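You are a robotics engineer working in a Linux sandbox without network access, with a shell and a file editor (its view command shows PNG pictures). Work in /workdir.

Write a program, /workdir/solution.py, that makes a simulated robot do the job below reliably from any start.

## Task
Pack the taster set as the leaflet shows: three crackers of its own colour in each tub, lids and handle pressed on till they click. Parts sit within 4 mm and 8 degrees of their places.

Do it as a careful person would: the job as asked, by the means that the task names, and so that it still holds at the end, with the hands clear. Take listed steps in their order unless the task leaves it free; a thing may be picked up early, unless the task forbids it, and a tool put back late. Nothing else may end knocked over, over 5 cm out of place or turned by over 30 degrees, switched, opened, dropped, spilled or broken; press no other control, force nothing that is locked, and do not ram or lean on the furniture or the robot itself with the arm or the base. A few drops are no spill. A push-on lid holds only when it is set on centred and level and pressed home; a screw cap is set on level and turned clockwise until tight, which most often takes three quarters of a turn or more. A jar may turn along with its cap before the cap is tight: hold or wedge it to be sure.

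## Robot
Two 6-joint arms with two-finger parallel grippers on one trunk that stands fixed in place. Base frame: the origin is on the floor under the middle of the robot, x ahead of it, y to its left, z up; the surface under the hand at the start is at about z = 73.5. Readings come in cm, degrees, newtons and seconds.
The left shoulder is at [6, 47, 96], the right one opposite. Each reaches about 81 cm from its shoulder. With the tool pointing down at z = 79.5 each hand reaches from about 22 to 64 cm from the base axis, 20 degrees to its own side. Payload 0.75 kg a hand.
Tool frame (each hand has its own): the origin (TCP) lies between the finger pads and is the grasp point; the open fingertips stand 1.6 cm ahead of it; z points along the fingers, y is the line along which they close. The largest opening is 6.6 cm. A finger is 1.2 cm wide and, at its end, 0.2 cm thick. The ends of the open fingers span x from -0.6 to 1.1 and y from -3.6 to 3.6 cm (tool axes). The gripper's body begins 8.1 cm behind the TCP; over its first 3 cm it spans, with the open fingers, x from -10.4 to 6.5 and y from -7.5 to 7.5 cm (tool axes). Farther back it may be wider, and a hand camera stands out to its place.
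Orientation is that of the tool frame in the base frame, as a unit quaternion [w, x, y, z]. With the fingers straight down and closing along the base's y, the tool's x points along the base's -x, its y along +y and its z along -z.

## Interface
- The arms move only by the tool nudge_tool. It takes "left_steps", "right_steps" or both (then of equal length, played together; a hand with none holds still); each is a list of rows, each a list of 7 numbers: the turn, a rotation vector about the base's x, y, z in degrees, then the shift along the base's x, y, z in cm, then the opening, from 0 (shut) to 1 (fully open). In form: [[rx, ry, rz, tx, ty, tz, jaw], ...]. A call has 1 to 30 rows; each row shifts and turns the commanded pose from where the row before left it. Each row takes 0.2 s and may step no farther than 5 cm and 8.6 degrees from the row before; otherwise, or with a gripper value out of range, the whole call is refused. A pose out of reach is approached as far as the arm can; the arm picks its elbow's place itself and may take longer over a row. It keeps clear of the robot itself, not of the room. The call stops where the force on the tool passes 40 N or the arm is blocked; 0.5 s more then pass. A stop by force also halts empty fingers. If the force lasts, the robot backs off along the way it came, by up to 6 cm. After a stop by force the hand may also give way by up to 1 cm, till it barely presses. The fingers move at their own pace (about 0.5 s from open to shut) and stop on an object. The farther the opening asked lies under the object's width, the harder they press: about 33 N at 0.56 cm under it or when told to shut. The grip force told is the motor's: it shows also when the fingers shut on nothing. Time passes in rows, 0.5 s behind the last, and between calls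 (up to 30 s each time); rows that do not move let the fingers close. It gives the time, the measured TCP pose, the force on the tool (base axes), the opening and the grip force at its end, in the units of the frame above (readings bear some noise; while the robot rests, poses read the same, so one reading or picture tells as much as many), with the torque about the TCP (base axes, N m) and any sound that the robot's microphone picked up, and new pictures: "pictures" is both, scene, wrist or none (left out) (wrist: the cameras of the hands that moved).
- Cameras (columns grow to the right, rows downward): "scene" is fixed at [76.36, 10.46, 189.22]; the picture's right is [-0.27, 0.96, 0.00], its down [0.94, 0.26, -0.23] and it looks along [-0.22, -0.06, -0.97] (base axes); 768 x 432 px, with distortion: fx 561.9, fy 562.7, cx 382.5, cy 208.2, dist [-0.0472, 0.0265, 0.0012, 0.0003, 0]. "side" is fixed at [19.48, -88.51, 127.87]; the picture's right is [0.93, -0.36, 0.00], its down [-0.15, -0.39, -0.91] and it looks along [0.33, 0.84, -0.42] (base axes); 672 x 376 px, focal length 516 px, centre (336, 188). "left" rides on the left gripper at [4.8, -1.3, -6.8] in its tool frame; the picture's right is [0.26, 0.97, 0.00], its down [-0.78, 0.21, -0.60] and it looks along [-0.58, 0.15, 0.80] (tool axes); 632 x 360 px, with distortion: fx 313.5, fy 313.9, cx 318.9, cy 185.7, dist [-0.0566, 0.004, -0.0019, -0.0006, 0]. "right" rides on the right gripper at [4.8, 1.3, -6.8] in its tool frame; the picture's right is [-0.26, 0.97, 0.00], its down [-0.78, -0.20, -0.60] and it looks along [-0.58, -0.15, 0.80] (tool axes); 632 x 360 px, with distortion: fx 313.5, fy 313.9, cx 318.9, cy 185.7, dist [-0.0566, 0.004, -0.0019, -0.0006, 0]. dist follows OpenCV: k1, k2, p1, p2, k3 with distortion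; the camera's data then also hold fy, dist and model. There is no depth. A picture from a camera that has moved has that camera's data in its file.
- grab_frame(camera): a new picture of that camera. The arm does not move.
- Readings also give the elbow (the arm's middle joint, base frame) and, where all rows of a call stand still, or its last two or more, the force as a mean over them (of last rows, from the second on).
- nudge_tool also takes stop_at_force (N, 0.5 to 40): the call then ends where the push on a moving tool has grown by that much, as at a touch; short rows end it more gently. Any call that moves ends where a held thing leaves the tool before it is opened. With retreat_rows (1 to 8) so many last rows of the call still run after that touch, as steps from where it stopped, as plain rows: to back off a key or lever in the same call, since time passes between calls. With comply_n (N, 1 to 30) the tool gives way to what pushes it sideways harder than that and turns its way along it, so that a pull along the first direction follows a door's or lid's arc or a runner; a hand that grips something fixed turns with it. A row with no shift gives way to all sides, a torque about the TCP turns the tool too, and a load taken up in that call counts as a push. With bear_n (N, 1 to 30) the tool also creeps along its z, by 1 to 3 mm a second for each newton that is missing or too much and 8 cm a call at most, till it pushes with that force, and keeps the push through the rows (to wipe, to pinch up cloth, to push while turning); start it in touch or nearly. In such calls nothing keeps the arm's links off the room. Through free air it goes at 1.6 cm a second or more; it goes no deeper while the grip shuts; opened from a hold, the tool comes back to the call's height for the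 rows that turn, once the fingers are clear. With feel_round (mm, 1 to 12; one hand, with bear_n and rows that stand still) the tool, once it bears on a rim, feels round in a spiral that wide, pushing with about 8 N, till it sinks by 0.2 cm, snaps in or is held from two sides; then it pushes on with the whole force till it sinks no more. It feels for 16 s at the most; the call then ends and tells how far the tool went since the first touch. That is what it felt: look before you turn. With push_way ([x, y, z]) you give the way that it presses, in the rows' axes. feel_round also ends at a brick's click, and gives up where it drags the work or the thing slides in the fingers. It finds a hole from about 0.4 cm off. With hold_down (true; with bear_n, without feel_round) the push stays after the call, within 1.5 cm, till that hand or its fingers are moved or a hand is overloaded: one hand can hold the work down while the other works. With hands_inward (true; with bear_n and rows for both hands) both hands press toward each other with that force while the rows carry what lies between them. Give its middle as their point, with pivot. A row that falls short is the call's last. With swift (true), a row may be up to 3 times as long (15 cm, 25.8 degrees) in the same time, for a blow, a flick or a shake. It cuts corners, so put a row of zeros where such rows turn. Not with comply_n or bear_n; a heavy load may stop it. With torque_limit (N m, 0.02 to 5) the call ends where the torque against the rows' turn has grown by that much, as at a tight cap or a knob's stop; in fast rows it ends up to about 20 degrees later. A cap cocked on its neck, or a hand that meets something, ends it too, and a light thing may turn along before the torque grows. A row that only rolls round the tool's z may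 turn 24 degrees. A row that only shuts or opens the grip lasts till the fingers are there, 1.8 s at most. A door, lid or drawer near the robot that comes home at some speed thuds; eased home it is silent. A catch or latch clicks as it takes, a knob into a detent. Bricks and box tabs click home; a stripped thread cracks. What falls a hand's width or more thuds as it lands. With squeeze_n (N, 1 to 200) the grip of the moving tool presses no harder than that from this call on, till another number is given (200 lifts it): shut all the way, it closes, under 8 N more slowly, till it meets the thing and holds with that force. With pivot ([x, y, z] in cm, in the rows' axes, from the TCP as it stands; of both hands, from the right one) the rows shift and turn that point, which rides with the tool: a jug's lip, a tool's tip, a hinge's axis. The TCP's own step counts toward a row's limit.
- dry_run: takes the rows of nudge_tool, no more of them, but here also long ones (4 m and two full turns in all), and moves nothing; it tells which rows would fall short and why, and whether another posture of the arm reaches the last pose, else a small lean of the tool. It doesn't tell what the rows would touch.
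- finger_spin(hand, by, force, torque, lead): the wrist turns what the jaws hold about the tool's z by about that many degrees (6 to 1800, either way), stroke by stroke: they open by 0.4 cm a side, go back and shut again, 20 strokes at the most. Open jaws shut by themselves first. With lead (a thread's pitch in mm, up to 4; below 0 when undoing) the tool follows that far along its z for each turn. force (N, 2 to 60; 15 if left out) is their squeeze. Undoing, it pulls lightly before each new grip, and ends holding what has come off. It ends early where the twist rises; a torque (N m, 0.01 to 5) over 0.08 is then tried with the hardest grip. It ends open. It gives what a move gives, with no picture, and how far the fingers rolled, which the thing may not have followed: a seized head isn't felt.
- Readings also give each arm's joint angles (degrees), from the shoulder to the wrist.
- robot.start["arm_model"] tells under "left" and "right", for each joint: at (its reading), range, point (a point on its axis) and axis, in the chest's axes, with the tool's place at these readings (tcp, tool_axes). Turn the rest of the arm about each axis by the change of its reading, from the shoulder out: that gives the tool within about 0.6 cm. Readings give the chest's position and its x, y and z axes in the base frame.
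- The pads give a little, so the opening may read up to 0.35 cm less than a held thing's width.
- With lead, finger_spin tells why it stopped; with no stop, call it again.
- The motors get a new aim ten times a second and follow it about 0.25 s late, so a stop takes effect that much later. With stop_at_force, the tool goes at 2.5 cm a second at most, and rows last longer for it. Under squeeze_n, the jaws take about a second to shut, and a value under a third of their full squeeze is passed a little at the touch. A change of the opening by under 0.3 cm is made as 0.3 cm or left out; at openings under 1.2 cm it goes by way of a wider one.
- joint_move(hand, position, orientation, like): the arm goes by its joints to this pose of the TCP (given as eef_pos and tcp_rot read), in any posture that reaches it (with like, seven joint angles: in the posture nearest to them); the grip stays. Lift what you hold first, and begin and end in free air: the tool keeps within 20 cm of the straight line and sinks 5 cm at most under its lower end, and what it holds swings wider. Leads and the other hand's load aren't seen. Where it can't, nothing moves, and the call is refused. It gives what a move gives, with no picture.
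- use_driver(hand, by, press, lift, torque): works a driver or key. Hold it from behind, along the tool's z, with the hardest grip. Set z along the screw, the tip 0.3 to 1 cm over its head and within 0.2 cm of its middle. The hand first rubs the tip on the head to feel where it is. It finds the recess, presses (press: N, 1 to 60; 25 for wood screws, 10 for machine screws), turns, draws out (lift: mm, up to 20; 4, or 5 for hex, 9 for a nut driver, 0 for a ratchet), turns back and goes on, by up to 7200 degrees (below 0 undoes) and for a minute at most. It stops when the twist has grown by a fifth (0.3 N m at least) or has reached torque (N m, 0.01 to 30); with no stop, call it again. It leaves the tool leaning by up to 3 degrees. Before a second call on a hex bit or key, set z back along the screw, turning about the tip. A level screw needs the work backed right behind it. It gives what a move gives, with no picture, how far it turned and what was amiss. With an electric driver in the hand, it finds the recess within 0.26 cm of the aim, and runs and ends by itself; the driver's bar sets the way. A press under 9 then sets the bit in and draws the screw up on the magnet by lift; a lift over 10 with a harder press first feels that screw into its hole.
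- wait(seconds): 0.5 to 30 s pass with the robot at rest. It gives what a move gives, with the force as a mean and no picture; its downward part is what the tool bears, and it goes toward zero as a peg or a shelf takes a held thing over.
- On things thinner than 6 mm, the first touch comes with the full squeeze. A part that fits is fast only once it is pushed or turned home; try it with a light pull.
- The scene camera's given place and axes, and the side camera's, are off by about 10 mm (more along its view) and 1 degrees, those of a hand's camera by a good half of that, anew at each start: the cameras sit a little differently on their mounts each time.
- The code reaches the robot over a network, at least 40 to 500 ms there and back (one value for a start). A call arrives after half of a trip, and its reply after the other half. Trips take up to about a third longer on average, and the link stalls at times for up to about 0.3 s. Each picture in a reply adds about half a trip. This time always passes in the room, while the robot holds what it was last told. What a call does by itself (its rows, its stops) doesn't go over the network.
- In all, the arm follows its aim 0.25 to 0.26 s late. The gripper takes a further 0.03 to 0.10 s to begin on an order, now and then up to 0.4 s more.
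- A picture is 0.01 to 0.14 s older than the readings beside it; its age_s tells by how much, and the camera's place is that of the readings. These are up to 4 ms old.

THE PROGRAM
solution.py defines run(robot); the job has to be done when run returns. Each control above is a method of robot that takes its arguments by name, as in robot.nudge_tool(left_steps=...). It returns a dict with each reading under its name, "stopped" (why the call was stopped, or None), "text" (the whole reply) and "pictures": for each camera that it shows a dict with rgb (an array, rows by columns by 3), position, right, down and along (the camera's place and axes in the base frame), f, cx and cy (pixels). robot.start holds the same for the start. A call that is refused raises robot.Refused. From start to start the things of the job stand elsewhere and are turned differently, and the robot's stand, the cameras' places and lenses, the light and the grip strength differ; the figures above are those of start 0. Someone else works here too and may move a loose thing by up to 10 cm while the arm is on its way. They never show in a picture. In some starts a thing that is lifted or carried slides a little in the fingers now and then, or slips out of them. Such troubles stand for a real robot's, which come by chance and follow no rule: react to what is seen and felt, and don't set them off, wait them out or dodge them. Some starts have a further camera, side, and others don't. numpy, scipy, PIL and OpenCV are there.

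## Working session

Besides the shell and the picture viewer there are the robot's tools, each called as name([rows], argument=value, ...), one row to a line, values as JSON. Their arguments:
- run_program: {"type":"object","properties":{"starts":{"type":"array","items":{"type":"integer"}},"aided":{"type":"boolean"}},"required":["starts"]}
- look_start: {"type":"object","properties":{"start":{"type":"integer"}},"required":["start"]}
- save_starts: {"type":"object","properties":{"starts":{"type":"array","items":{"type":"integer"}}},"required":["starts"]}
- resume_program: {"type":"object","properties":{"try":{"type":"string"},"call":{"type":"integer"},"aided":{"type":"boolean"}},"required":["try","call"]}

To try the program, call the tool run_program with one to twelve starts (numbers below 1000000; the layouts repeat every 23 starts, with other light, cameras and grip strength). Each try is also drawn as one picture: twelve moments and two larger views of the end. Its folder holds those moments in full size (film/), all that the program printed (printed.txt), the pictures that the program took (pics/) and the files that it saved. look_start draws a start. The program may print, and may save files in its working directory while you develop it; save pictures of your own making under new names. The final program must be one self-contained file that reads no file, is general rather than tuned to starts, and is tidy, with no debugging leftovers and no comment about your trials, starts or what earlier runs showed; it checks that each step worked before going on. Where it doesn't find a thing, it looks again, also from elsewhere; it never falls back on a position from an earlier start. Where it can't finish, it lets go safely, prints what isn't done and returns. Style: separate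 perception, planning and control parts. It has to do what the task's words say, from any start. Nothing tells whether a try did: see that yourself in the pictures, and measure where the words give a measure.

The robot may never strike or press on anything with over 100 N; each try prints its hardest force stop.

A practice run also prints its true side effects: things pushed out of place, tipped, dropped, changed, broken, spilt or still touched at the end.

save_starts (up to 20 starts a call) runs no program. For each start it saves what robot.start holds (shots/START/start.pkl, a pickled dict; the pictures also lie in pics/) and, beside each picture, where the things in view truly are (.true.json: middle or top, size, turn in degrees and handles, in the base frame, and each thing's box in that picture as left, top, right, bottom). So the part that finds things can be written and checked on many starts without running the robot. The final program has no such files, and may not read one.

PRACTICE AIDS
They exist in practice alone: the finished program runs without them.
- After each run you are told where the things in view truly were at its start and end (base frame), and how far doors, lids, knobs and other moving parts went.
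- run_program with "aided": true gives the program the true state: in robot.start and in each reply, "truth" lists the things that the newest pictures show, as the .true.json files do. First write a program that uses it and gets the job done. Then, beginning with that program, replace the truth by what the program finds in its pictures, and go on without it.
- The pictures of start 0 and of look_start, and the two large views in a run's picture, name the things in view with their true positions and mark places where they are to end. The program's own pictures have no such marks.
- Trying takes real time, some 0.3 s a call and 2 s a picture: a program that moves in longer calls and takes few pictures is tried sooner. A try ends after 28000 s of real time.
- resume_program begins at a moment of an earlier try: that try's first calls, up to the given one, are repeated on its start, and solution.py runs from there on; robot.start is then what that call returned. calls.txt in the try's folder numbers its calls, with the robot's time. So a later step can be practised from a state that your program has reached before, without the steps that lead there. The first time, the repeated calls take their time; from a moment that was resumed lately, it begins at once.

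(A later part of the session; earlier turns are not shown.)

```bash
cd /workdir && cat src/30_planning.py
```

```text
# ======================================================================================
# Planning: how to hold the hand, where to look from and which way to go
# ======================================================================================

def bearing(side, place):
    return np.arctan2(place[1] - SHOULDER[side][1], place[0] - SHOULDER[side][0])


def tool_axes(azimuth, lean):
    """The fingers point down and lean toward `azimuth`; they close level, across that way."""
    return about_z(azimuth) @ about_y(-lean) @ TOOL_DOWN


def azimuth_and_lean(tool):
    azimuth = np.arctan2(-tool[0, 1], tool[1, 1])
    return azimuth, np.arctan2(tool[:2, 2] @ [np.cos(azimuth), np.sin(azimuth)], -tool[2, 2])


def ahead_of(tool):
    """The level way in which the fingers point."""
    return about_z(azimuth_and_lean(tool)[0])[:, 0]


def reachable(side, tool, reach=57.5):
    q = joints_for(side, tool)
    return (22 < wrist_reach(side, tool) < reach and -60 * DEG < q[1] < 69.3 * DEG and abs(q[3]) < 125 * DEG
            and 12 * DEG < q[4] < 118 * DEG and abs(q[5]) < 160 * DEG)


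def strain(side, tool):
    """A cost for working at a pose: it grows near the end of the reach and with an odd wrist."""
    if not (reachable(side, tool, 59.3) and reachable(side, raised(tool, 6), 59.8)):
        return np.inf
    q = joints_for(side, tool)
    return (max(wrist_reach(side, tool) - 54.5, 0) ** 2 / 6 + (max(q[1] - 65 * DEG, 0) / DEG) ** 2
            + (max(28 * DEG - q[4], 0) / (10 * DEG)) ** 2 + (q[3] / (55 * DEG)) ** 2 + (q[5] / (100 * DEG)) ** 2)


def rest_pose(side):
    place = (28.0, 36.0 * OUTWARD[side], 103.0)
    return pose(place, tool_axes(bearing(side, place), 0.0))


# ---- Keeping clear of things ----
# An obstacle is an upright post on the table: x, y, radius and the z of its top.

ROBOT_FRONT = np.array([(11.0, y, 7.0, 86.0) for y in range(-42, 43, 6)])
UNSEEN_TABLE = np.array([(50.0, 0.0, 100.0, TABLE + 13)])
HAND_BLOCKS = (((-4, 4), (-7.5, 7.5), (-12, -8.1)), ((-10.4, -4), (-2.8, 2.8), (-15, -8.1)),
               ((3.5, 6.5), (-2.8, 2.8), (-9, -6)))


def posts(thing):
    feet = apply(thing.frame, np.outer(thing.shape[:, 0], [1, 0, 0]))
    return np.c_[feet[:, :2], thing.shape[:, 1], feet[:, 2] + thing.shape[:, 2]]


def obstacles(bench, without=(), low_clutter=True):
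    """All that is on the table.  Clutter is low, but for the leaflet that leans back behind the stand."""
    if bench.clutter is None:
        return UNSEEN_TABLE
    tops = np.zeros(len(bench.clutter))
    if bench.stand.frame is not None:
        along, ahead, _ = apply(inverse(bench.stand.frame), bench.clutter).T
        tops = np.clip(2 * (-ahead - STAND[1] - 2), 0, 26) * (np.abs(along) < 26)
    clutter = np.c_[bench.clutter[:, :2], np.ones(len(tops)), TABLE + np.maximum(tops, 2.1)]
    return np.vstack([posts(thing) for thing in bench.things if thing not in without]
                     + [clutter[low_clutter | (tops > 0)], ROBOT_FRONT])


def hand_points(opening):
    """Points on the fingers, body and camera of a hand, in tool axes."""
    depth = np.array([0, 1, 2, 3, 4.5, 6, 8])
    y = opening / 2 + TIP_THICKNESS + OUTER_EDGE[1] * depth
    fingers = [np.c_[x, side * y, TIP_Z - depth] for side in (-1, 1)
               for x in (TIP_FRONT + OUTER_EDGE[0] * depth, TIP_BACK + INNER_EDGE[0] * depth)]
    blocks = [list(itertools.product(*(np.linspace(low, high, int((high - low) / 2.7) + 2) for low, high in block)))
              for block in HAND_BLOCKS]
    return np.vstack(fingers + blocks)


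def beside(points, posts):
    """How far each point is from each post as seen from above."""
    return np.hypot(points[:, :1] - posts[:, 0], points[:, 1:2] - posts[:, 1]) - posts[:, 2]


def clearance(points, posts):
    return np.maximum(beside(points, posts), points[:, 2:] - posts[:, 3]).min(initial=10.0)


def crowding(points, posts, floor):
    """A cost for coming near obstacles."""
    room = clearance(points, posts)
    if room < 0.25 or points[:, 2].min() < floor + 0.15:
        return np.inf
    return 3 * max(1.5 - room, 0) ** 2


def lift_needed(points, posts, margin):
    """How far the points must rise to pass the table and the obstacles by a margin."""
    short = np.where(beside(points, posts) < margin, posts[:, 3] - points[:, 2:], -np.inf)
    return max(short.max(initial=-np.inf), TABLE - points[:, 2].min()) + margin


def sweep(side, start, goal):
    """Evenly spaced tool poses from start to goal, round the shoulder."""
    ends = np.array([start[:3, 3], goal[:3, 3]])
    radii = np.linalg.norm(ends[:, :2] - SHOULDER[side][:2], axis=1)
    bearings = [bearing(side, end) for end in ends]
    rolls = [wrap(azimuth_and_lean(tool)[0] - angle) for angle, tool in zip(bearings, (start, goal))]
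    first, last = (about_z(-angle - roll) @ tool[:3, :3] for angle, roll, tool in zip(bearings, rolls, (start, goal)))
    swing = turn_vector(last @ first.T)
    turning = abs(bearings[1] + rolls[1] - bearings[0] - rolls[0]) + np.linalg.norm(swing)
    tools = []
    for share in np.linspace(0, 1, int(max(np.linalg.norm(ends[1] - ends[0]) / 2.7, turning / (7.5 * DEG))) + 2):
        radius, angle, roll, z = (a + share * (b - a) for a, b in (radii, bearings, rolls, ends[:, 2]))
        place = np.r_[SHOULDER[side][:2] + radius * np.array([np.cos(angle), np.sin(angle)]), z]
        tools.append(pose(place, about_z(angle + roll) @ turn(swing * share) @ first))
    return tools


def drawn_in(side, tool, reach):
    """The pose, shifted level toward the shoulder as far as is needed to keep the wrist within `reach`."""
    wrist = wrist_place(side, tool)
    excess = np.hypot(*wrist[:2]) - np.sqrt(reach ** 2 - wrist[2] ** 2)
    return shifted(tool, -max(excess, 0) * unit(wrist * [1, 1, 0]))


def route(side, start, goal, points, posts, margin=2.5):
    """Tool poses from start to goal: straight up, along above everything, straight down."""
    tools = sweep(side, start, goal)
    lifts = np.array([max(lift_needed(apply(tool, points), posts, margin), 0) for tool in tools])
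    apart = np.abs(np.subtract.outer(*[np.arange(len(tools))] * 2))
    lifts = (lifts - 2.0 * np.maximum(apart - 1, 0)).max(1)
    reach = max(58.0, wrist_reach(side, start), wrist_reach(side, goal))
    tools = [drawn_in(side, raised(tool, lift), reach) for tool, lift in zip(tools, lifts)]
    return tools[:1] * 2 * int(lifts[0] > 0.5) + tools[1:] + [tools[-1], goal] * int(lifts[-1] > 0)


def run_in(side, tool):
    """The last poses on the way down to a pose.  They slant a little, so that the elbow has to move too."""
    wrist = wrist_place(side, tool)
    back = 1.8 * UP + np.copysign(0.35, wrist[2]) * unit(wrist * [1, 1, 0])
    return [shifted(tool, share * back) for share in (1, 1, 0.6, 0.25, 0)]


def smooth(side, tools):
    """Whether the arm can follow the poses without its wrist going straight and flipping over."""
    joints = np.array([joints_for(side, tool) for tool in tools])
    return joints[:, 4].min() > 9 * DEG and np.abs(np.diff(joints, axis=0)).max(initial=0) < 45 * DEG


def free_route(side, start, goal, points, posts):
    """A route for an empty hand; where need be it goes by way of an upright pose."""
    direct = route(side, start, goal, points, posts)
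    if smooth(side, [start] + direct):
        return direct
    angle = bearing(side, (start[:3, 3] + goal[:3, 3]) / 2)
    midway = pose(SHOULDER[side] + 44 * about_z(angle)[:, 0] - 3 * UP, tool_axes(angle, 0.0))
    return route(side, start, midway, points, posts) + route(side, midway, goal, points, posts)


# ---- Choosing where to look from ----

def viewpoint(model, target, distance, azimuth, slant, roll=0.0):
    """The tool pose that shows `target` between the fingertips, from `slant` off the upright."""
    sight = unit(model.mount[:3, :3] @ [0, -0.17, 1])
    axes = tool_axes(azimuth, slant - np.arctan2(-sight[0], sight[2]))
    axes = turn(axes @ sight * roll) @ axes
    return pose(np.asarray(target) - axes @ (sight * distance + model.mount[:3, 3]), axes)


def lookout(model, posts, target, distance, azimuth_deg, slant_deg, roll_deg=0):
    """The viewpoint nearest to the wanted one that the arm can reach and that keeps clear of things."""
    changes = itertools.product((0, 4, 8, 14, 22), (0, -15, 15, -30, 30), (0, 6, -6, 12, -12, 20, -20, 30))
    for farther, aside, flatter in sorted(changes, key=lambda change: np.linalg.norm(np.divide(change, (5, 15, 8)))):
        tool = viewpoint(model, target, distance + farther, bearing(model.side, target) + (azimuth_deg + aside) * DEG,
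                         (slant_deg + flatter) * DEG, roll_deg * DEG)
        points = apply(tool, hand_points(FULL_OPENING))
        if reachable(model.side, tool) and clearance(points, posts) > 2.5 and points[:, 2].min() > TABLE + 3:
            return tool
    return None


def peek_pose(grasp, height=4.5):
    """A pose above and behind a grasp from which the camera sees the thing between the fingers."""
    back = min(height * np.tan(azimuth_and_lean(grasp)[1] + 15 * DEG), 6)
    return shifted(grasp, UP * height - ahead_of(grasp) * back)


def way_out(release):
    """The way on which open fingers leave a thing, to where the camera sees it between them."""
    return [raised(release, 1.6), raised(release, 3.2), peek_pose(release, 5.5)]


def look_over_poses(model, release, seat, height):
    """Poses about `height` above a release from which the seat shows beside what the hand holds."""
    azimuth, lean = azimuth_and_lean(release)
    axes, camera = tool_axes(azimuth, min(lean, 12 * DEG)), model.mount[:3, 3]
    drop = release[2, 3] + height + (axes @ camera)[2] - seat[2, 3]
    sights = [axes @ [back, aside * np.sign(camera[1]), 1] for back, aside in ((-0.36, 0.22), (-0.25, 0.3), (-0.3, -0.5))]
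    return [pose(seat[:3, 3] + sight * drop / sight[2] - axes @ camera, axes) for sight in sights]


# ---- Choosing a grasp ----

# The pads close at a height on the thing and a depth behind the fingertips; `hover` is how far
# above its grasp the hand is still clear of the thing.
Grip = namedtuple("Grip", "height depth opening squeeze widths hover most_lean")
GRIPS = {"carrier": Grip(1.5, 0.35, 6.6, 25, (5.4, 6.0), 2.5, 45),
         "tub": Grip(5.6, 0.7, 6.6, 12, (4.4, 5.2), 3.0, 56),
         "lid": Grip(0.6, 0.3, 6.6, 15, (5.3, 5.9), 2.0, 52),
         "cracker": Grip(0.6, 0.25, 4.2, 4, (2.6, 3.15), 2.2, 36),
         "press": Grip(1.0, 0.0, 0.0, 0, (0, 0), 0.7, 24),
         "leg": Grip(4.5, 1.0, 4.5, 30, (0.5, 1.2), 0.0, 50),
         "handle": Grip(HANDLE_HEIGHT, 0.7, 4.0, 33, (1.1, 1.8), 2.5, 25)}
Plan = namedtuple("Plan", "cost side grasp release")
AZIMUTHS = np.arange(-72, 73, 12) * DEG


def grasp_pose(frame, grip, azimuth, lean):
    """The tool pose that grips a thing standing at `frame`."""
    axes = tool_axes(azimuth, lean)
    height = max(grip.height, 0.3 + grip.depth * np.cos(lean) + (TIP_FRONT - PAD_X) * abs(np.sin(lean)))
    return pose(apply(frame, UP * height) - axes @ [PAD_X - 0.08 * grip.depth, 0, TIP_Z - grip.depth], axes)


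def costed(side, tools, opening, posts, floor=TABLE):
    """The tool poses that can be worked at, with their costs, the cheapest first."""
    points, usable = hand_points(opening), []
    for tool in tools:
        cost = strain(side, tool)
        if cost < np.inf:
            near = np.linalg.norm(posts[:, :2] - tool[:2, 3], axis=1) < 26
            cost += crowding(apply(tool, points), posts[near], floor)
        if cost < np.inf:
            usable.append((cost, tool))
    return sorted(usable, key=first)


def holds(side, frame, grip, lean, posts):
    """The ways to hold a round thing at `frame` with a given lean."""
    tools = [grasp_pose(frame, grip, azimuth, lean) for azimuth in bearing(side, frame[:3, 3]) + AZIMUTHS]
    return costed(side, tools, grip.opening, posts, min(frame[2, 3], TABLE))


def has_moved(thing, before):
    """Whether a thing lies so far from its pose `before` that a grasp has to be planned anew."""
    axis = np.outer(thing.shape[:, 0], [1, 0, 0])
    return np.linalg.norm((apply(thing.frame, axis) - apply(before, axis))[:, :2], axis=1).max() > 1.2


def can_carry(side, grasp, release):
    return all(smooth(side, sweep(side, raised(grasp, height), raised(release, height))) for height in (3, 8))


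def best_plan(plans):
    return next((plan for plan in sorted(plans, key=first) if can_carry(plan.side, plan.grasp, plan.release)), None)


def plan_transfer(bench, part, seat, host=None):
    """The hand and the poses that best take a round part to a seat, on or in the `host`.

    A part at the very end of the reach is gripped a little short of its middle.
    """
    grip, posts = GRIPS[part.kind], obstacles(bench, (part, host), low_clutter=False)

    def best_for(short):
        plans = []
        for side, lean in itertools.product(SIDES, np.arange(0, grip.most_lean + 1, 4) * DEG):
            spot = shifted(part.frame, -short * about_z(bearing(side, part.frame[:3, 3]))[:, 0])
            grasps = holds(side, spot, grip, lean, posts)
            releases = holds(side, seat, grip, lean, posts) if grasps else []
            plans += [Plan(cost + more + (lean / (25 * DEG)) ** 2, side, grasp, release)
                      for (cost, grasp), (more, release) in itertools.product(grasps, releases)]
        return best_plan(plans)

    return best_for(0) or best_for(part.radius / 3)


def seating(tool, held, seat, spin=0.0):
    """The tool pose, turned by `spin` from `tool`, that stands a held round part upright on a seat."""
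    return pose(seat[:3, 3], about_z(spin) @ righted(tool @ held)[:3, :3]) @ inverse(held)


def seatings(side, tool, held, seat):
    """The tool poses, all round, that stand a held thing upright on a seat."""
    spins = bearing(side, seat[:3, 3]) + AZIMUTHS - azimuth_and_lean(seating(tool, held, seat))[0]
    return [seating(tool, held, seat, spin) for spin in spins]


def plan_release(bench, part, side, tool, held, seat, host=None):
    """The pose at which a hand that holds a round part best puts it on a seat."""
    releases = costed(side, seatings(side, tool, held, seat), GRIPS[part.kind].opening,
                      obstacles(bench, (part, host), low_clutter=False))
    return best_plan(Plan(cost, side, tool, release) for cost, release in releases)


def plan_press(bench, thing):
    """The hand and the pose with which shut fingertips best press on the middle of a thing's top."""
    top = apply(thing.frame, UP * thing.height)
    posts = obstacles(bench, [thing, bench.tubs.get(thing.colour)], low_clutter=False)
    plans = [Plan(cost + (lean / (10 * DEG)) ** 2, side, tool, tool)
             for side, lean in itertools.product(SIDES, np.arange(0, 25, 4) * DEG)
             for cost, tool in holds(side, pose(top - UP * GRIPS["press"].height), GRIPS["press"], lean, posts)]
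    return min(plans, key=first, default=None)


def plan_set_aside(bench, thing, side, tool, held):
    """The pose at which a hand stands what it holds on a free part of the table, near where it was."""
    posts = obstacles(bench, bench.moving_with(thing))
    spots = np.array(list(itertools.product(range(30, 66, 3), range(-45, 46, 3), [TABLE])))
    spots = spots[beside(spots, posts).min(1) > thing.radius + 3.5]
    for spot in sorted(spots, key=lambda spot: np.linalg.norm(spot - thing.frame[:3, 3]) + (spot[0] - 42) ** 2 / 20):
        releases = [release for release in seatings(side, tool, held, pose(spot))
                    if beside(apply(release @ held, thing.corners()), posts).min() > 2]
        plan = best_plan(Plan(cost, side, tool, release) for cost, release
                         in costed(side, releases, GRIPS[thing.kind].opening, posts, TABLE - 0.5) if cost < 6)
        if plan is not None:
            return plan
    return None


# ---- The carrier's place and the handle's way ----

WORK_PLACE = np.array([29.0, 3.0])


def at_work_place(carrier):
    x, y = carrier[:2, 3] - WORK_PLACE
    return -3.5 < x < 6 and abs(y) < 8 and abs(np.cos(heading(carrier))) < np.sin(20 * DEG)


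def carrier_places(bench, xs, ys, yaws_deg):
    """The free ones of some places round the work place, with a cost for each, the cheapest first."""
    others = obstacles(bench, bench.moving_with(bench.carrier))
    corners, places = bench.carrier.corners(), []
    for x, y, yaw, end in itertools.product(xs, ys, yaws_deg, (-90, 90)):
        frame = standing(*(WORK_PLACE + (x, y)), (yaw + end) * DEG)
        room = beside(apply(frame, corners), others).min()
        if room > 1.2:
            places.append(((x / 3) ** 2 + (y / 4) ** 2 + (yaw / 10) ** 2 + max(4.5 - room, 0) ** 2 / 2, frame))
    return sorted(places, key=first)


def plan_carrier(bench):
    """How to take the carrier by its middle socket to the work place, or else well toward it."""
    frame, grip = bench.carrier.frame, GRIPS["carrier"]
    posts = obstacles(bench, (bench.carrier, bench.tubs["orange"], bench.lids["orange"]), low_clutter=False)
    tools = [grasp_pose(frame, grip, heading(frame) + aside * DEG + end, lean * DEG) for end in (0, np.pi)
             for aside in range(-60, 61, 10) for lean in range(0, grip.most_lean + 1, 5)]
    grasps = [(cost + (azimuth_and_lean(grasp)[1] / (25 * DEG)) ** 2, side, grasp)
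              for side in SIDES for cost, grasp in costed(side, tools, grip.opening, posts)]

    def best_for(places):
        return best_plan(Plan(cost + more + price, side, grasp, release)
                         for (cost, side, grasp), (price, place) in itertools.product(grasps, places)
                         for more, release in costed(side, [place @ inverse(frame) @ grasp], grip.opening, posts))

    return (best_for(carrier_places(bench, (-1.5, 0, 2, 4), (-6, -3, 0, 3, 6), (-12, 0, 12))[:24])
            or best_for(carrier_places(bench, range(4, 21, 4), range(-12, 13, 4), range(-80, 91, 20))[:120]))


def bar_grasp(handle, end):
    """The tool pose that holds the handle by its bar, leaning toward one `end` of it."""
    grip = GRIPS["handle"]
    return handle @ grasp_pose(np.eye(4), grip, 0 if end > 0 else np.pi, grip.most_lean * DEG)


def plan_showing(bench, side, grasps):
    """With which of some costed grasps of its leg, and where, a hand best shows the handle to the other."""
    posts, end, plans = obstacles(bench, [bench.handle], low_clutter=False), OUTWARD[side], []
    for x, y, yaw in itertools.product((42, 45, 48), range(4, 21, 4), range(-60, 31, 15)):
        shown = standing(x, -end * y, (90 + end * yaw) * DEG, TABLE + 4)
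        taking = strain(OTHER[side], bar_grasp(shown, end))
        if taking < np.inf and clearance(apply(shown, bench.handle.corners()), posts) > 1.8:
            for cost, grasp in grasps:
                plans += [Plan(cost + more + taking, side, grasp, release) for more, release
                          in costed(side, [shown @ inverse(bench.handle.frame) @ grasp], GRIPS["leg"].opening, posts)]
    return best_plan(plans)


def plan_handover(bench, sides=SIDES):
    """How one hand draws the handle by the leg on its side and shows the bar to the other hand."""
    handle, grip, plans = bench.handle.frame, GRIPS["leg"], []
    posts = obstacles(bench, [bench.handle], low_clutter=False)
    for side in sides:
        end = OUTWARD[side]
        leg = handle @ pose((end * BOSS_X, 0, 0))
        tools = [grasp_pose(leg, grip, heading(handle) - end * angle * DEG + (end < 0) * np.pi, lean * DEG)
                 for angle in range(70, 151, 10) for lean in range(30, grip.most_lean + 1, 5)]
        plans.append(plan_showing(bench, side, costed(side, tools, grip.opening, posts)[:6]))
    return min(filter(None, plans), key=first, default=None)


def over_bosses(carrier, tool, held):
    """The pose nearest to `tool` that holds the handle's legs level with the mouths of their holes."""
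    ends = [carrier @ pose(BOSS_TOP * UP, about_z(angle)) @ inverse(held) for angle in (0, np.pi)]
    return min(ends, key=lambda end: np.linalg.norm(difference(end, tool)[3:]))


# ---- The order of work ----

ATTEMPTS = 4


def next_part(bench):
    """The next part in the leaflet's order, or None when no more can be done.

    Tubs and lids go to the leftmost socket first, and a part that gave trouble waits for its fellows.
    A cracker that no search finds may have fallen into its tub, so the work goes on without it.
    """
    colours = sorted(COLOURS, key=lambda colour: -bench.socket(colour)[1, 3])
    crackers = [cracker for cracker in bench.crackers if cracker.frame is not None or cracker.failures < 2]
    for stage in (map(bench.tubs.get, colours), crackers, map(bench.lids.get, colours), [bench.handle]):
        part = min((part for part in stage if not part.packed), key=lambda part: part.failures, default=None)
        if part is not None:
            return part if part.failures < ATTEMPTS else None
    return None
```

```bash
cd /workdir && cat dev/harness.py dev/job.py dev/mk.py dev/ed.py dev/nv.py; echo ------; cat dev/c3.py; echo -----; cat dev/rp.py
```

```text
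# ---- development harness ----
import pickle as _pk, traceback as _tb, io as _io, base64 as _b64, zlib as _zl, time as _time
np.set_printoptions(precision=2, suppress=True, linewidth=220)
class _Log:
    def __init__(s, robot):
        s._r = robot; s.start = robot.start; s.Refused = robot.Refused; s.log = [('skipped', {}, {})] * _FROM; s.truth = {}; s.newest = []; s.refused = 0
        s._add('start', {}, robot.start)
    def _add(s, name, k, r):
        for t in r.get('truth') or []:
            if 'cracker' not in t['name']: s.truth[t['name']] = t
        if r.get('truth'): s.newest = r['truth']
        for c, p in (r.get('pictures') or {}).items(): p['_id'] = (len(s.log), c)
        r = dict(r)
        r['pictures'] = {c: dict(p, rgb=cv2.imencode('.png', p['rgb'], [cv2.IMWRITE_PNG_COMPRESSION, 1])[1]) for c, p in (r.get('pictures') or {}).items()}
        s.log.append((name, k, r))
    def __getattr__(s, name):
        f = getattr(s._r, name)
        def g(**k):
            try: r = f(**k)
            except s.Refused as e:
                s.log.append((name, k, {'refused': str(e)})); print('REFUSED', e); raise
            s._add(name, k, r); return r
        return g
_NOTES = []
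def note(tag, **k): _NOTES.append((len(LOG.log) - 1, tag, k))
_print = print
_LINES = []
def print(*a, **k):
    s = '[%d] ' % (len(LOG.log) - 1) + ' '.join(map(str, a)); _LINES.append(s)
    if _LOUD: _print(s)
    elif not s.split('] ', 1)[1].startswith((' ', 'stock', 'CHECK', 'calib')): _print(s[:130] if 'Trace' not in s else s[-500:])
_LOUD = __name__ == 'sol'
_vi = View.__init__
def _vinit(s, picture, frame): _vi(s, picture, frame); s.id = picture.get('_id')
View.__init__ = _vinit
_wi = WristView.__init__
def _winit(s, reply, model):
    _wi(s, reply, model); _MODELS[model.side] = model
    note('view', id=s.id, offsets=model.offsets.copy(), flex=model.flex.copy(), mount=model.mount.copy())
WristView.__init__ = _winit
_MODELS = {}
class _P(_pk.Pickler):
    def persistent_id(s, o):
        if o is LOG: return 'robot'
        if isinstance(o, type) and o.__module__ == View.__module__: return 'class ' + o.__name__
        if isinstance(o, dict) and 'rgb' in o: return 'none'
    def reducer_override(s, o):
        if not isinstance(o, type) and type(o).__module__ == View.__module__ and o is not LOG: return type(o).__new__, (type(o),), o.__dict__
        return NotImplemented
class _U(_pk.Unpickler):
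    def persistent_load(s, p): return LOG if p == 'robot' else None if p == 'none' else globals()[p[6:]]
def checkpoint(state, tag=''):
    b = _io.BytesIO(); _P(b).dump((state, LOG.truth)); note('checkpoint', data=_b64.b64encode(_zl.compress(b.getvalue())).decode()); print('CHECKPOINT', tag)
def resumed():
    if not _STATE: return None
    state, LOG.truth = _U(_io.BytesIO(_zl.decompress(_b64.b64decode(_STATE)))).load()
    return state
_run = run
def run(robot):
    global LOG
    LOG = _Log(robot); t0 = _time.time()
    try: _run(LOG)
    except Exception: print(_tb.format_exc())
    finally:
        print('real s', round(_time.time() - t0), 'cpu', round(_time.process_time()))
        open('dbg.txt', 'w').write('\n'.join(_LINES) + '\n')
        _pk.dump(LOG.log, open('log.pkl', 'wb'))
        _pk.dump((_NOTES, {k: (m.offsets, m.flex, m.mount) for k, m in _MODELS.items()}), open('notes.pkl', 'wb'))

def _wrap(owner,name,after=None,before=None):
    f=owner[name] if isinstance(owner,dict) else owner.__dict__[name]; static=isinstance(f,staticmethod); f=f.__func__ if static else f
    def g(*a,**k):
        s=before(*a,**k) if before else None
        r=f(*a,**k)
        if after: after(r,s,*a,**k)
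        return r
    if isinstance(owner,dict): owner[name]=g
    else: setattr(owner,name,staticmethod(g) if static else g)
G_=globals(); FITS=[]
def _fit(r,s,views,guess,outline,spread,*a):
    FITS.append(r); del FITS[:-3]
_wrap(G_,'fit_edges',_fit)
def fs(): return '(%d %.2f)'%(FITS[-1].agreeing,FITS[-1].share) if FITS else ''
def _plan(r,s,*a,**k):
    if r: print('  plan',r.side,'cost %.1f lean %.0f az %.0f>%.0f'%(r.cost,azimuth_and_lean(r.grasp)[1]/DEG,*[wrap(azimuth_and_lean(T)[0]-bearing(r.side,T[:3,3]))/DEG for T in(r.grasp,r.release)]))
for n in('plan_transfer','plan_carrier','plan_handover'): _wrap(G_,n,_plan)
def _stock(r,s,b,views,known):
    note('stock',ids=[v.id for v in views]); T=[t for n,k,rep in LOG.log[-40:] for t in rep.get('truth') or []]; o=[]
    for p in b.parts:
        if p.packed: continue
        ts=[t for t in T if t['name']==tname(p)]
        o.append('%s %s'%(p,None if p.frame is None else (p.frame[:2,3].round(1).tolist(),round(float(min([np.linalg.norm(p.frame[:2,3]-t['centre'][:2]) for t in ts] or [-1])),1))))
    print('stock','; '.join(o),'stand',None if b.stand.frame is None else (b.stand.frame[:2,3],round(heading(b.stand.frame)/DEG)))
_wrap(Bench,'take_stock',_stock)
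def _again(r,s,b,view,p):
    note('again',id=view.id,part=(p.kind,p.colour),last=p.frame,found=r); print('  find',p,None if r is None else r[:3,3]-p.frame[:3,3],fs(),terr(p,r))
_wrap(Bench,'find_again',_again)
def _held(r,s,views,p,tool,held):
    view=views[0]
    if r is not None and p.kind!='cracker': p.fit(views,tool@r,np.r_[[.1]*3,[.5*DEG]*3])
    if p.kind=='handle': note('handle',ids=[v.id for v in views],last=tool@held,found=None if r is None else tool@r)
    else: note('held',id=view.id,part=(p.kind,p.colour),last=held,found=r)
    print('  held',None if r is None else dd(r,held),fs(),terr(p,tool@(held if r is None else r)))
    if r is not None and (np.linalg.norm(dd(r,held)[:3])>.7 or np.linalg.norm(dd(r,held)[3:])>5): print('!! SLID',p,dd(r,held))
def _ontub(r,s,view,p,tub):
    note('seated',id=view.id,part=(p.kind,p.colour),last=tub@LID_ON_TUB,found=r); print('  on tub',p,dd(FITS[-1].frame,tub@LID_ON_TUB),r is not None,fs(),terr(p,FITS[-1].frame))
_wrap(G_,'locate_on_tub',_ontub)
_wrap(G_,'locate_held',_held)
def _seated(r,s,view,p,socket):
    note('seated',id=view.id,part=(p.kind,p.colour),last=socket,found=r); print('  seated',p,dd(FITS[-1].frame,socket),r is not None,fs(),terr(p,FITS[-1].frame))
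_wrap(G_,'locate_seated',_seated)
def _car(r,s,view,guess,filled):
    note('carrier',id=view.id,last=guess,filled=filled,found=r and r.frame); print('  carrier',r and dd(r.frame,guess),fs(),terr(Part('carrier','pink'),r.frame if r else guess))
_wrap(G_,'locate_carrier',_car)
def _hd(r,s,views,guess,sunk):
    note('handle',ids=[v.id for v in views],last=guess,found=r); print('  handle',r is not None,None if r is None else dd(r,guess),fs())
_wrap(G_,'locate_standing_handle',_hd)
def _cal(r,s,j,side,w): h=j.hands[side]; print('calibrated',h.side,h.model.offsets/DEG,h.model.flex/DEG,'res',np.linalg.norm(j.calibration.solve(),axis=1).round(1))
_wrap(Worker,'calibrate',_cal)
def _arr(r,s,h,tool,tol,points=((0,0,0),),**k):
    note('arrive',n=len(LOG.log)-s,tol=tol)
    if len(LOG.log)-s>4: print('  arrive',len(LOG.log)-s,(apply(h.pose,points)-apply(tool,points)).ravel(),dd(h.pose,tool)[3:])
_wrap(Hand,'arrive',_arr,lambda *a,**k:len(LOG.log))
def _low(r,s,h,tool): h._low=dd(h.pose,tool)
_wrap(Hand,'lower',_low)
_wrap(Hand,'take',lambda r,s,h,t,g:print('  grip',h.width,LOG.log[-1][2][h.side+'_grasp_force'],'at',getattr(h,'_low',None)))
_press=Hand.press
def press(h,tool,point,forces):
    n=len(LOG.log)
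    try: r=_press(h,tool,point,forces)
    finally:
        for _,k,rep in LOG.log[n:]: print('     press',apply(h.model.true_pose(read_joints(rep,h.side)),point)-apply(tool,point),rep[h.side+'_force'],rep.get('heard') or '')
    return r
Hand.press=press
def _go(h,o):
    h._off=None if h.load is None else (h.pose@h.held)[:3,3]
    if h.load is not None: print('  let go',h.load,h._off,'F',LOG.log[-1][2][h.side+'_force'],'w',h.opening)
_wrap(Hand,'let_go',None,_go)
def _call(r,s,l,c,**k):
    if l.reply['stopped'] or (l.reply.get('heard') or 'snap')!='snap': print('!!',l.reply['stopped'],l.reply.get('heard'))
    for t in l.reply.get('truth') or []:
        if 'cracker' in t['name']: continue
        old=SEEN.get(t['name']); SEEN[t['name']]=t
        if old and abs(t['foot_top_z'][0]-TABLE)<.2 and abs(old['foot_top_z'][0]-TABLE)<.2 and np.hypot(*np.subtract(t['centre'],old['centre'])[:2])>.45: print('!! MOVED',t['name'],old['centre'],old['yaw'],t['centre'],t['yaw'],t['tilt'])
SEEN={}
_wrap(Link,'call',_call)
def inside(b):
    c=LOG.truth.get('pink tub carrier')
    if not c: return
    C=inverse(tframe(c))
    if abs(wrap(heading(tframe(c))-heading(b.carrier.frame)))>2: C=pose(axes=about_z(np.pi))@C
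    print('  IN',[(t['name'].split()[0][0]+t['name'].split()[-1][:2],(p-[SOCKET_X.get(t['name'].split()[0],0),0,0]).round(1).tolist(),t['tilt']) for t in LOG.newest for p in [apply(C,t['centre'])] if abs(p[0])<12 and abs(p[1])<4 and t['name']!='pink tub carrier' and (t['name'].split()[0]==getattr(b,'_c',None) or not hasattr(b,'_c'))])
def run(robot):
    job=resumed(); going=True
    if job is None:
        job=Packer(robot); going=attempt("Getting ready",job.get_ready,ATTEMPTS)
    job.link.reply=robot.start if _FROM else job.link.reply
    while going and (p:=next_part(job.bench)) is not None:
        checkpoint(job,str(p)); going=job.step(p); job.bench._c=p.colour; inside(job.bench)
    job.finish()
"""mk.py EXPERIMENT|job [RUN[_START] CALL]"""
import sys,glob,pickle,py_compile
a=sys.argv[1:]; parts=sorted(glob.glob('/workdir/src/*.py'))
s=''.join(open(f).read() for f in parts)
if a[0]!='final':
    s+=open('/workdir/dev/xbase.py').read()+open(f'/workdir/dev/{a[0]}.py').read()
    st,fr='',0
    if len(a)>1:
        r=a[1].split('_'); d=sorted(glob.glob('/workdir/runs/%03d_start%s'%(int(r[0]),r[1] if len(r)>1 else '*')))[0]; fr=int(a[2])
        N=pickle.load(open(d+'/notes.pkl','rb'))[0]; c={i:k['data'] for i,t,k in N if t=='checkpoint'}
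        if fr not in c: sys.exit(f'checkpoints: {list(c)}')
        st=c[fr]
    s+=f'\n_STATE={st!r}\n_FROM={fr}\n'+open('/workdir/dev/harness.py').read()
open('/workdir/solution.py','w').write(s); py_compile.compile('/workdir/solution.py',doraise=True)
def sub(f,a,b):
    f={'g':'10_geometry','p':'20_perception','l':'30_planning','c':'40_control','j':'50_job'}.get(f,f); f=f if '/' in f else f'/workdir/src/{f}.py'
    s=open(f).read(); assert s.count(a)==1,(f,a,s.count(a)); open(f,'w').write(s.replace(a,b))
def between(f,a,b,new):
    """replace from the start of a up to (not including) b"""
    f={'g':'10_geometry','p':'20_perception','l':'30_planning','c':'40_control','j':'50_job'}.get(f,f); f=f if '/' in f else f'/workdir/src/{f}.py'
    s=open(f).read(); assert s.count(a)==1,(f,a,s.count(a)); i=s.index(a); j=s.index(b,i+1) if b else len(s); open(f,'w').write(s[:i]+new+s[j:])
"""views of a run with the calibration that they had"""
from pf import *
class Run:
    def __init__(s,run):
        run=str(run); s.name=run; s.L=load(*run.split('_')); s.N=pickle.load(open(rundir(*run.split('_'))+'/notes.pkl','rb'))[0]
        s.cal={k['id']:k for i,t,k in s.N if t=='view'}
    def notes(s,tag): return [k for i,t,k in s.N if t==tag]
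    def view(s,id):
        if isinstance(id,int): id=[k for k in s.cal if k[0]==id][0]
        k=s.cal[id]; m=ArmModel(id[1]); m.offsets,m.flex,m.mount=k['offsets'],k['flex'],k['mount']; return WristView(s.L[id[0]][2],m)
    def truth(s,id): return s.L[id[0]][2].get('truth') or []
def tframe(t): return standing(*t['centre'][:2],t['yaw']*DEG,t['foot_top_z'][0])
def tname(kind,c): return {'tub':c+' taster tub','lid':c+' taster lid','cracker':c+' wheel cracker','carrier':'pink tub carrier','handle':'pink carrier handle'}[kind]
def draw(v,items,S=1.5):
    im=np.clip(v.rgb[...,::-1],0,255).astype(np.uint8).copy(); im[v.hidden>0]=(im[v.hidden>0]*.6+[60,0,0]).astype(np.uint8); im=cv2.resize(im,None,fx=S,fy=S,interpolation=cv2.INTER_CUBIC)
    for F,outline in items:
        for e in outline(apply(inverse(F),v.eye)):
            if len(e.points):
                for p in v.project(apply(F,e.points)):
                    if abs(p).max()<3000: cv2.circle(im,tuple(np.round(((p+.5)*S-.5)*4).astype(int)),5,(255,255,0),-1,cv2.LINE_AA,2)
    return im
------
from nv import *
import glob
REF=np.array([.85,1,.88])
def gains(rgb):
    s=cv2.blur(rgb,(5,5))[::3,::3].reshape(-1,3); g=2*s[:,1]/(s[:,0]+s[:,2]+1); t=s[(g>1.09)&(g<1.25)&(s[:,1]>70)]
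    return (REF/np.median(t/t[:,1:2],0) if len(t) else np.ones(3)),len(t)/len(s)
G0=np.array([(49.2,43.9),(58.0,34.4),(58.1,52.3)]); W0=np.array([(50.5,38.2),(63.0,36.1)])
res={}; sp=[]; sh=[]
for d in sorted(glob.glob('/workdir/runs/*')):
    run=d.split('/')[-1].replace('start','')
    if int(run[:3])<26: continue
    try: R=Run(run)
    except Exception as e: continue
    if R.L[1][0]=='skipped' or not R.notes('stock'): continue
    T0=R.L[0][2]['truth']; g=np.array([t['centre'][:2] for t in T0 if t['name']=='green wheel cracker'])
    if len(g)<3: continue
    c=lambda a:a[:,0]+1j*a[:,1]; rot=np.sum((c(g)-c(g).mean())*np.conj(c(G0)-c(G0).mean())); rot/=abs(rot); W=(c(W0)-c(G0).mean())*rot+c(g).mean()
    gs={'left':[],'right':[]}; o={}
    for id in R.cal:
        rgb=R.L[id[0]][2]['pictures'][id[1]]['rgb'].astype(np.float32); gn,s=gains(rgb); gs[id[1]].append(np.r_[gn,s])
    for s in gs:
        a=np.array(gs[s]); m=np.median(a,0); sp.append(np.abs(a[a[:,3]>.03]/m-1).max(0)[[0,2]]); sh.append(a[:,3].min())
    for k in R.notes('again'):
        if k['part'][0]!='cracker': continue
        v=R.view(k['id']); gn,s=gains(v.rgb); items=[('white',(w.real,w.imag,74.7)) for w in W]+[(t['name'].split()[0],t['centre']) for t in R.truth(k['id']) if 'cracker' in t['name'] and t['centre'][2]<75]
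        for nm,gg in(('raw',1),('bal',gn)):
            h,sa,va=cv2.split(cv2.cvtColor(cv2.GaussianBlur((v.rgb*gg).astype(np.float32),(0,0),.8)/255,cv2.COLOR_RGB2HSV)); h[h>240]-=360
            for n,cc in items:
                if np.linalg.norm(cc-v.eye)>22: continue
                px=v.project(np.vstack([circle(r,.3,16)[0] for r in(.3,.55,.8)])+cc)
                if v.clear(px).all(): res.setdefault((n,nm),[]).append((np.median(sample(h,px)),np.median(sample(sa,px)),np.percentile(sample(sa,px),20),np.percentile(sample(sa,px),80)))
print('spread of gains in a run',np.percentile(sp,[50,90,100],axis=0).T,'least share',np.percentile(sh,[0,10,50]))
for k in sorted(res):
    p=np.percentile(res[k],[0,1,50,99,100],axis=0); print(k,len(res[k]),'hue',p[:,0].round(0),'sat',p[:,1],'s20',p[:3,2],'s80',p[2:,3])
-----
"""rp.py RUN[_START] [FROM]: replays the current code on a run's logged replies"""
import sys,subprocess,os; sys.path.insert(0,'/workdir/dev')
from lg import *
class End(BaseException): pass
class Fake:
    class Refused(Exception): pass
    def __init__(s,L,i): s.L=L; s.i=i; s.start=s.conv(L[i][2])
    def conv(s,r):
        r=dict(r); r['pictures']={c:dict(p,rgb=p['rgb']) for c,p in r.get('pictures',{}).items()}; return r
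    def __getattr__(s,name):
        def f(**k):
            s.i+=1
            if s.i>=len(s.L): raise End('log ended')
            n,kk,r=s.L[s.i]
            if n!=name or set(k)!=set(kk): raise End(f'diverged at {s.i}: {name} {list(k)} vs {n} {list(kk)}')
            if 'refused' in r: raise s.Refused(r['refused'])
            return s.conv(r)
        return f
def build(run,fr=0,x='job'):
    s=''.join(open(f).read() for f in sorted(glob.glob('/workdir/src/*.py')))+open('/workdir/dev/xbase.py').read()+open(f'/workdir/dev/{x}.py').read()
    st=''
    if fr:
        N=pickle.load(open(rundir(*run.split('_'))+'/notes.pkl','rb'))[0]; c={i:k['data'] for i,t,k in N if t=='checkpoint'}
        fr=max(i for i in c if i<=fr); st=c[fr]
    s+=f'\n_STATE={st!r}\n_FROM={fr}\n'+open('/workdir/dev/harness.py').read()
    open('/tmp/replay_src.py','w').write(s); g={'__name__':'sol'}; exec(compile(s,'/tmp/replay_src.py','exec'),g); return g,fr
def replay(g,run,fr):
    L=load(*run.split('_')); g['LOG']=g['_Log'](Fake(L,fr))
    try: g['_run'](g['LOG'])
    except End as e: print(e)
if __name__=='__main__':
    g,fr=build(sys.argv[1],int(sys.argv[2]) if len(sys.argv)>2 else 0); replay(g,sys.argv[1],fr)
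```

```bash
cd /workdir && sed -n 470,485p src/20_perception.py; ls runs | tail -40; du -sh runs; df -h . | tail -1; ls runs/034_start520073 | head; ls runs/034_start520073/pics | wc -l; grep -n "hue\|saturation\|\.value\|\.rgb\|coloured\|purity\|share(" src/*.py
```

```text
            beside = np.maximum(*(sample(vivid, view.project(self.points + UP * rise)) for rise in (-1.3, 1.3)))
            weight = weight * np.minimum(1 - unit(self.points - view.eye)[..., 2] ** 2, 0.4) ** 2
            total, weights = total + weight * np.maximum(sample(vivid, pixels) - beside, 0), weights + weight
        return (total / weights).astype(np.float32)

    def stencil(self, radius, yaw=0.0):
        """How far each cell of a square lies from its middle, along and across a heading."""
        steps = np.arange(-np.ceil(radius / self.cell), np.ceil(radius / self.cell) + 1) * self.cell
        x, y = np.meshgrid(steps, steps, indexing="ij")
        return x * np.cos(yaw) + y * np.sin(yaw), y * np.cos(yaw) - x * np.sin(yaw)

    def mean(self, layer, stencil):
        """The mean of a layer under a stencil, for every cell; it fades where little was seen."""
        stencil = (stencil / stencil.sum()).astype(np.float32)
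        total, seen = (cv2.filter2D(image, -1, stencil, borderType=cv2.BORDER_CONSTANT) for image in (layer, self.seen))
        return total / np.maximum(seen, 0.65)
026_start6568
026_start7422
026_start8274
026_start9126
026_start9980
027_start6568
028_start6568
029_start6568
030_start6568
031_start11661
031_start123456
031_start20011
031_start234567
031_start31337
031_start345678
031_start42424
031_start53535
031_start64646
031_start75757
031_start86868
031_start97979
032_start20011
033_start400001
033_start410007
033_start420013
033_start430019
033_start440025
033_start450031
033_start460037
033_start470043
033_start480049
033_start490055
033_start500061
033_start510067
034_start520073
034_start530079
034_start540085
034_start550091
034_start560097
034_start570103
5.7G	runs
/dev/vda        252G  7.4G   74G  10% /
calls.txt
dbg.txt
film
film.png
log.pkl
notes.pkl
pics
printed.txt
solution.py
340
src/10_geometry.py:251:          + [(x, RING_OUTER, RING_TOP) for x in SOCKET_X.values()] + [(x, BOSS_OUTER, BOSS_TOP) for x in PEGS[:, 0]],
src/20_perception.py:32:        self.rgb = np.asarray(picture["rgb"], np.float32)
src/20_perception.py:33:        self.height, self.width = self.rgb.shape[:2]
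src/20_perception.py:38:        self.hue, self.saturation, self.value = cv2.split(
src/20_perception.py:39:            cv2.cvtColor(cv2.GaussianBlur(self.rgb, (0, 0), 0.8) / 255, cv2.COLOR_RGB2HSV))
src/20_perception.py:40:        self.hue[self.hue > 240] -= 360
src/20_perception.py:41:        self.hidden = np.zeros(self.value.shape, np.uint8)
src/20_perception.py:66:    def purity(self, colour):
src/20_perception.py:67:        """The saturation where the picture has a colour, and zero elsewhere."""
src/20_perception.py:69:        return self.saturation * ((self.hue > low) & (self.hue < high) & (self.value > 0.1))
src/20_perception.py:71:    def coloured(self, colour, least=0.36):
src/20_perception.py:72:        return (self.purity(colour) > least).astype(np.float32)
src/20_perception.py:76:        black = ((self.value < 0.27) & (self.saturation * self.value < 0.06)).astype(np.uint8)
src/20_perception.py:180:    image = view.rgb
src/20_perception.py:182:        solid = cv2.morphologyEx(view.purity(edges.tint), cv2.MORPH_CLOSE, np.ones((5, 5), np.uint8))
src/20_perception.py:368:    dark = cv2.GaussianBlur((view.value < 0.28).astype(np.float32), (0, 0), 3)
src/20_perception.py:409:        models = list(self.models.values())
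src/20_perception.py:459:    def share(self, colour, least=0.36):
src/20_perception.py:461:        shown = sum(sample(view.coloured(colour, least), pixels) * weight
src/20_perception.py:469:            vivid = np.clip((view.purity(colour) - 0.2) / 0.3, 0, 1)
src/20_perception.py:505:    pink = flat.share("pink", 0.28)
src/20_perception.py:506:    discs = {colour: flat.mean(flat.share(colour) - 0.5 * pink, np.hypot(*flat.stencil(1.6)) < 1.6) for colour in COLOURS}
src/20_perception.py:511:        sockets = np.min([np.hypot(along - x, across) for x in SOCKET_X.values()], 0) < RING_INNER
src/20_perception.py:523:    wood = flat.share("wood")
src/20_perception.py:567:    layer = flat.banded(colour) if kind == "tub" else flat.share(colour)
src/20_perception.py:587:            if sample(view.coloured(colour, least), ring).mean() > 0.5:
src/20_perception.py:648:    covered = len(top) > 16 and sample(view.coloured(lid.colour), top).mean() > 0.6
src/20_perception.py:691:        return [*self.tubs.values(), *self.crackers, *self.lids.values()]
src/20_perception.py:725:        if min(gap(frame, pose(shoulder)) for shoulder in SHOULDER.values()) > FARTHEST:
src/20_perception.py:729:            taken = min(np.hypot(x - at, y) for at in SOCKET_X.values()) < RING_OUTER + 0.6
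src/20_perception.py:777:        cells = flat.points[(flat.share("table", 0.05) < 0.35) & (flat.seen > 0)]
src/50_job.py:59:        return next((hand for hand in self.hands.values() if hand.load is thing), None)
src/50_job.py:72:        for hand in self.hands.values():
src/50_job.py:248:        for hand in self.hands.values():
src/50_job.py:276:            for hand in sorted(self.hands.values(), key=lambda hand: hand.parked):
src/50_job.py:467:        for hand in sorted(self.hands.values(), key=lambda hand: hand.load is not None):
```

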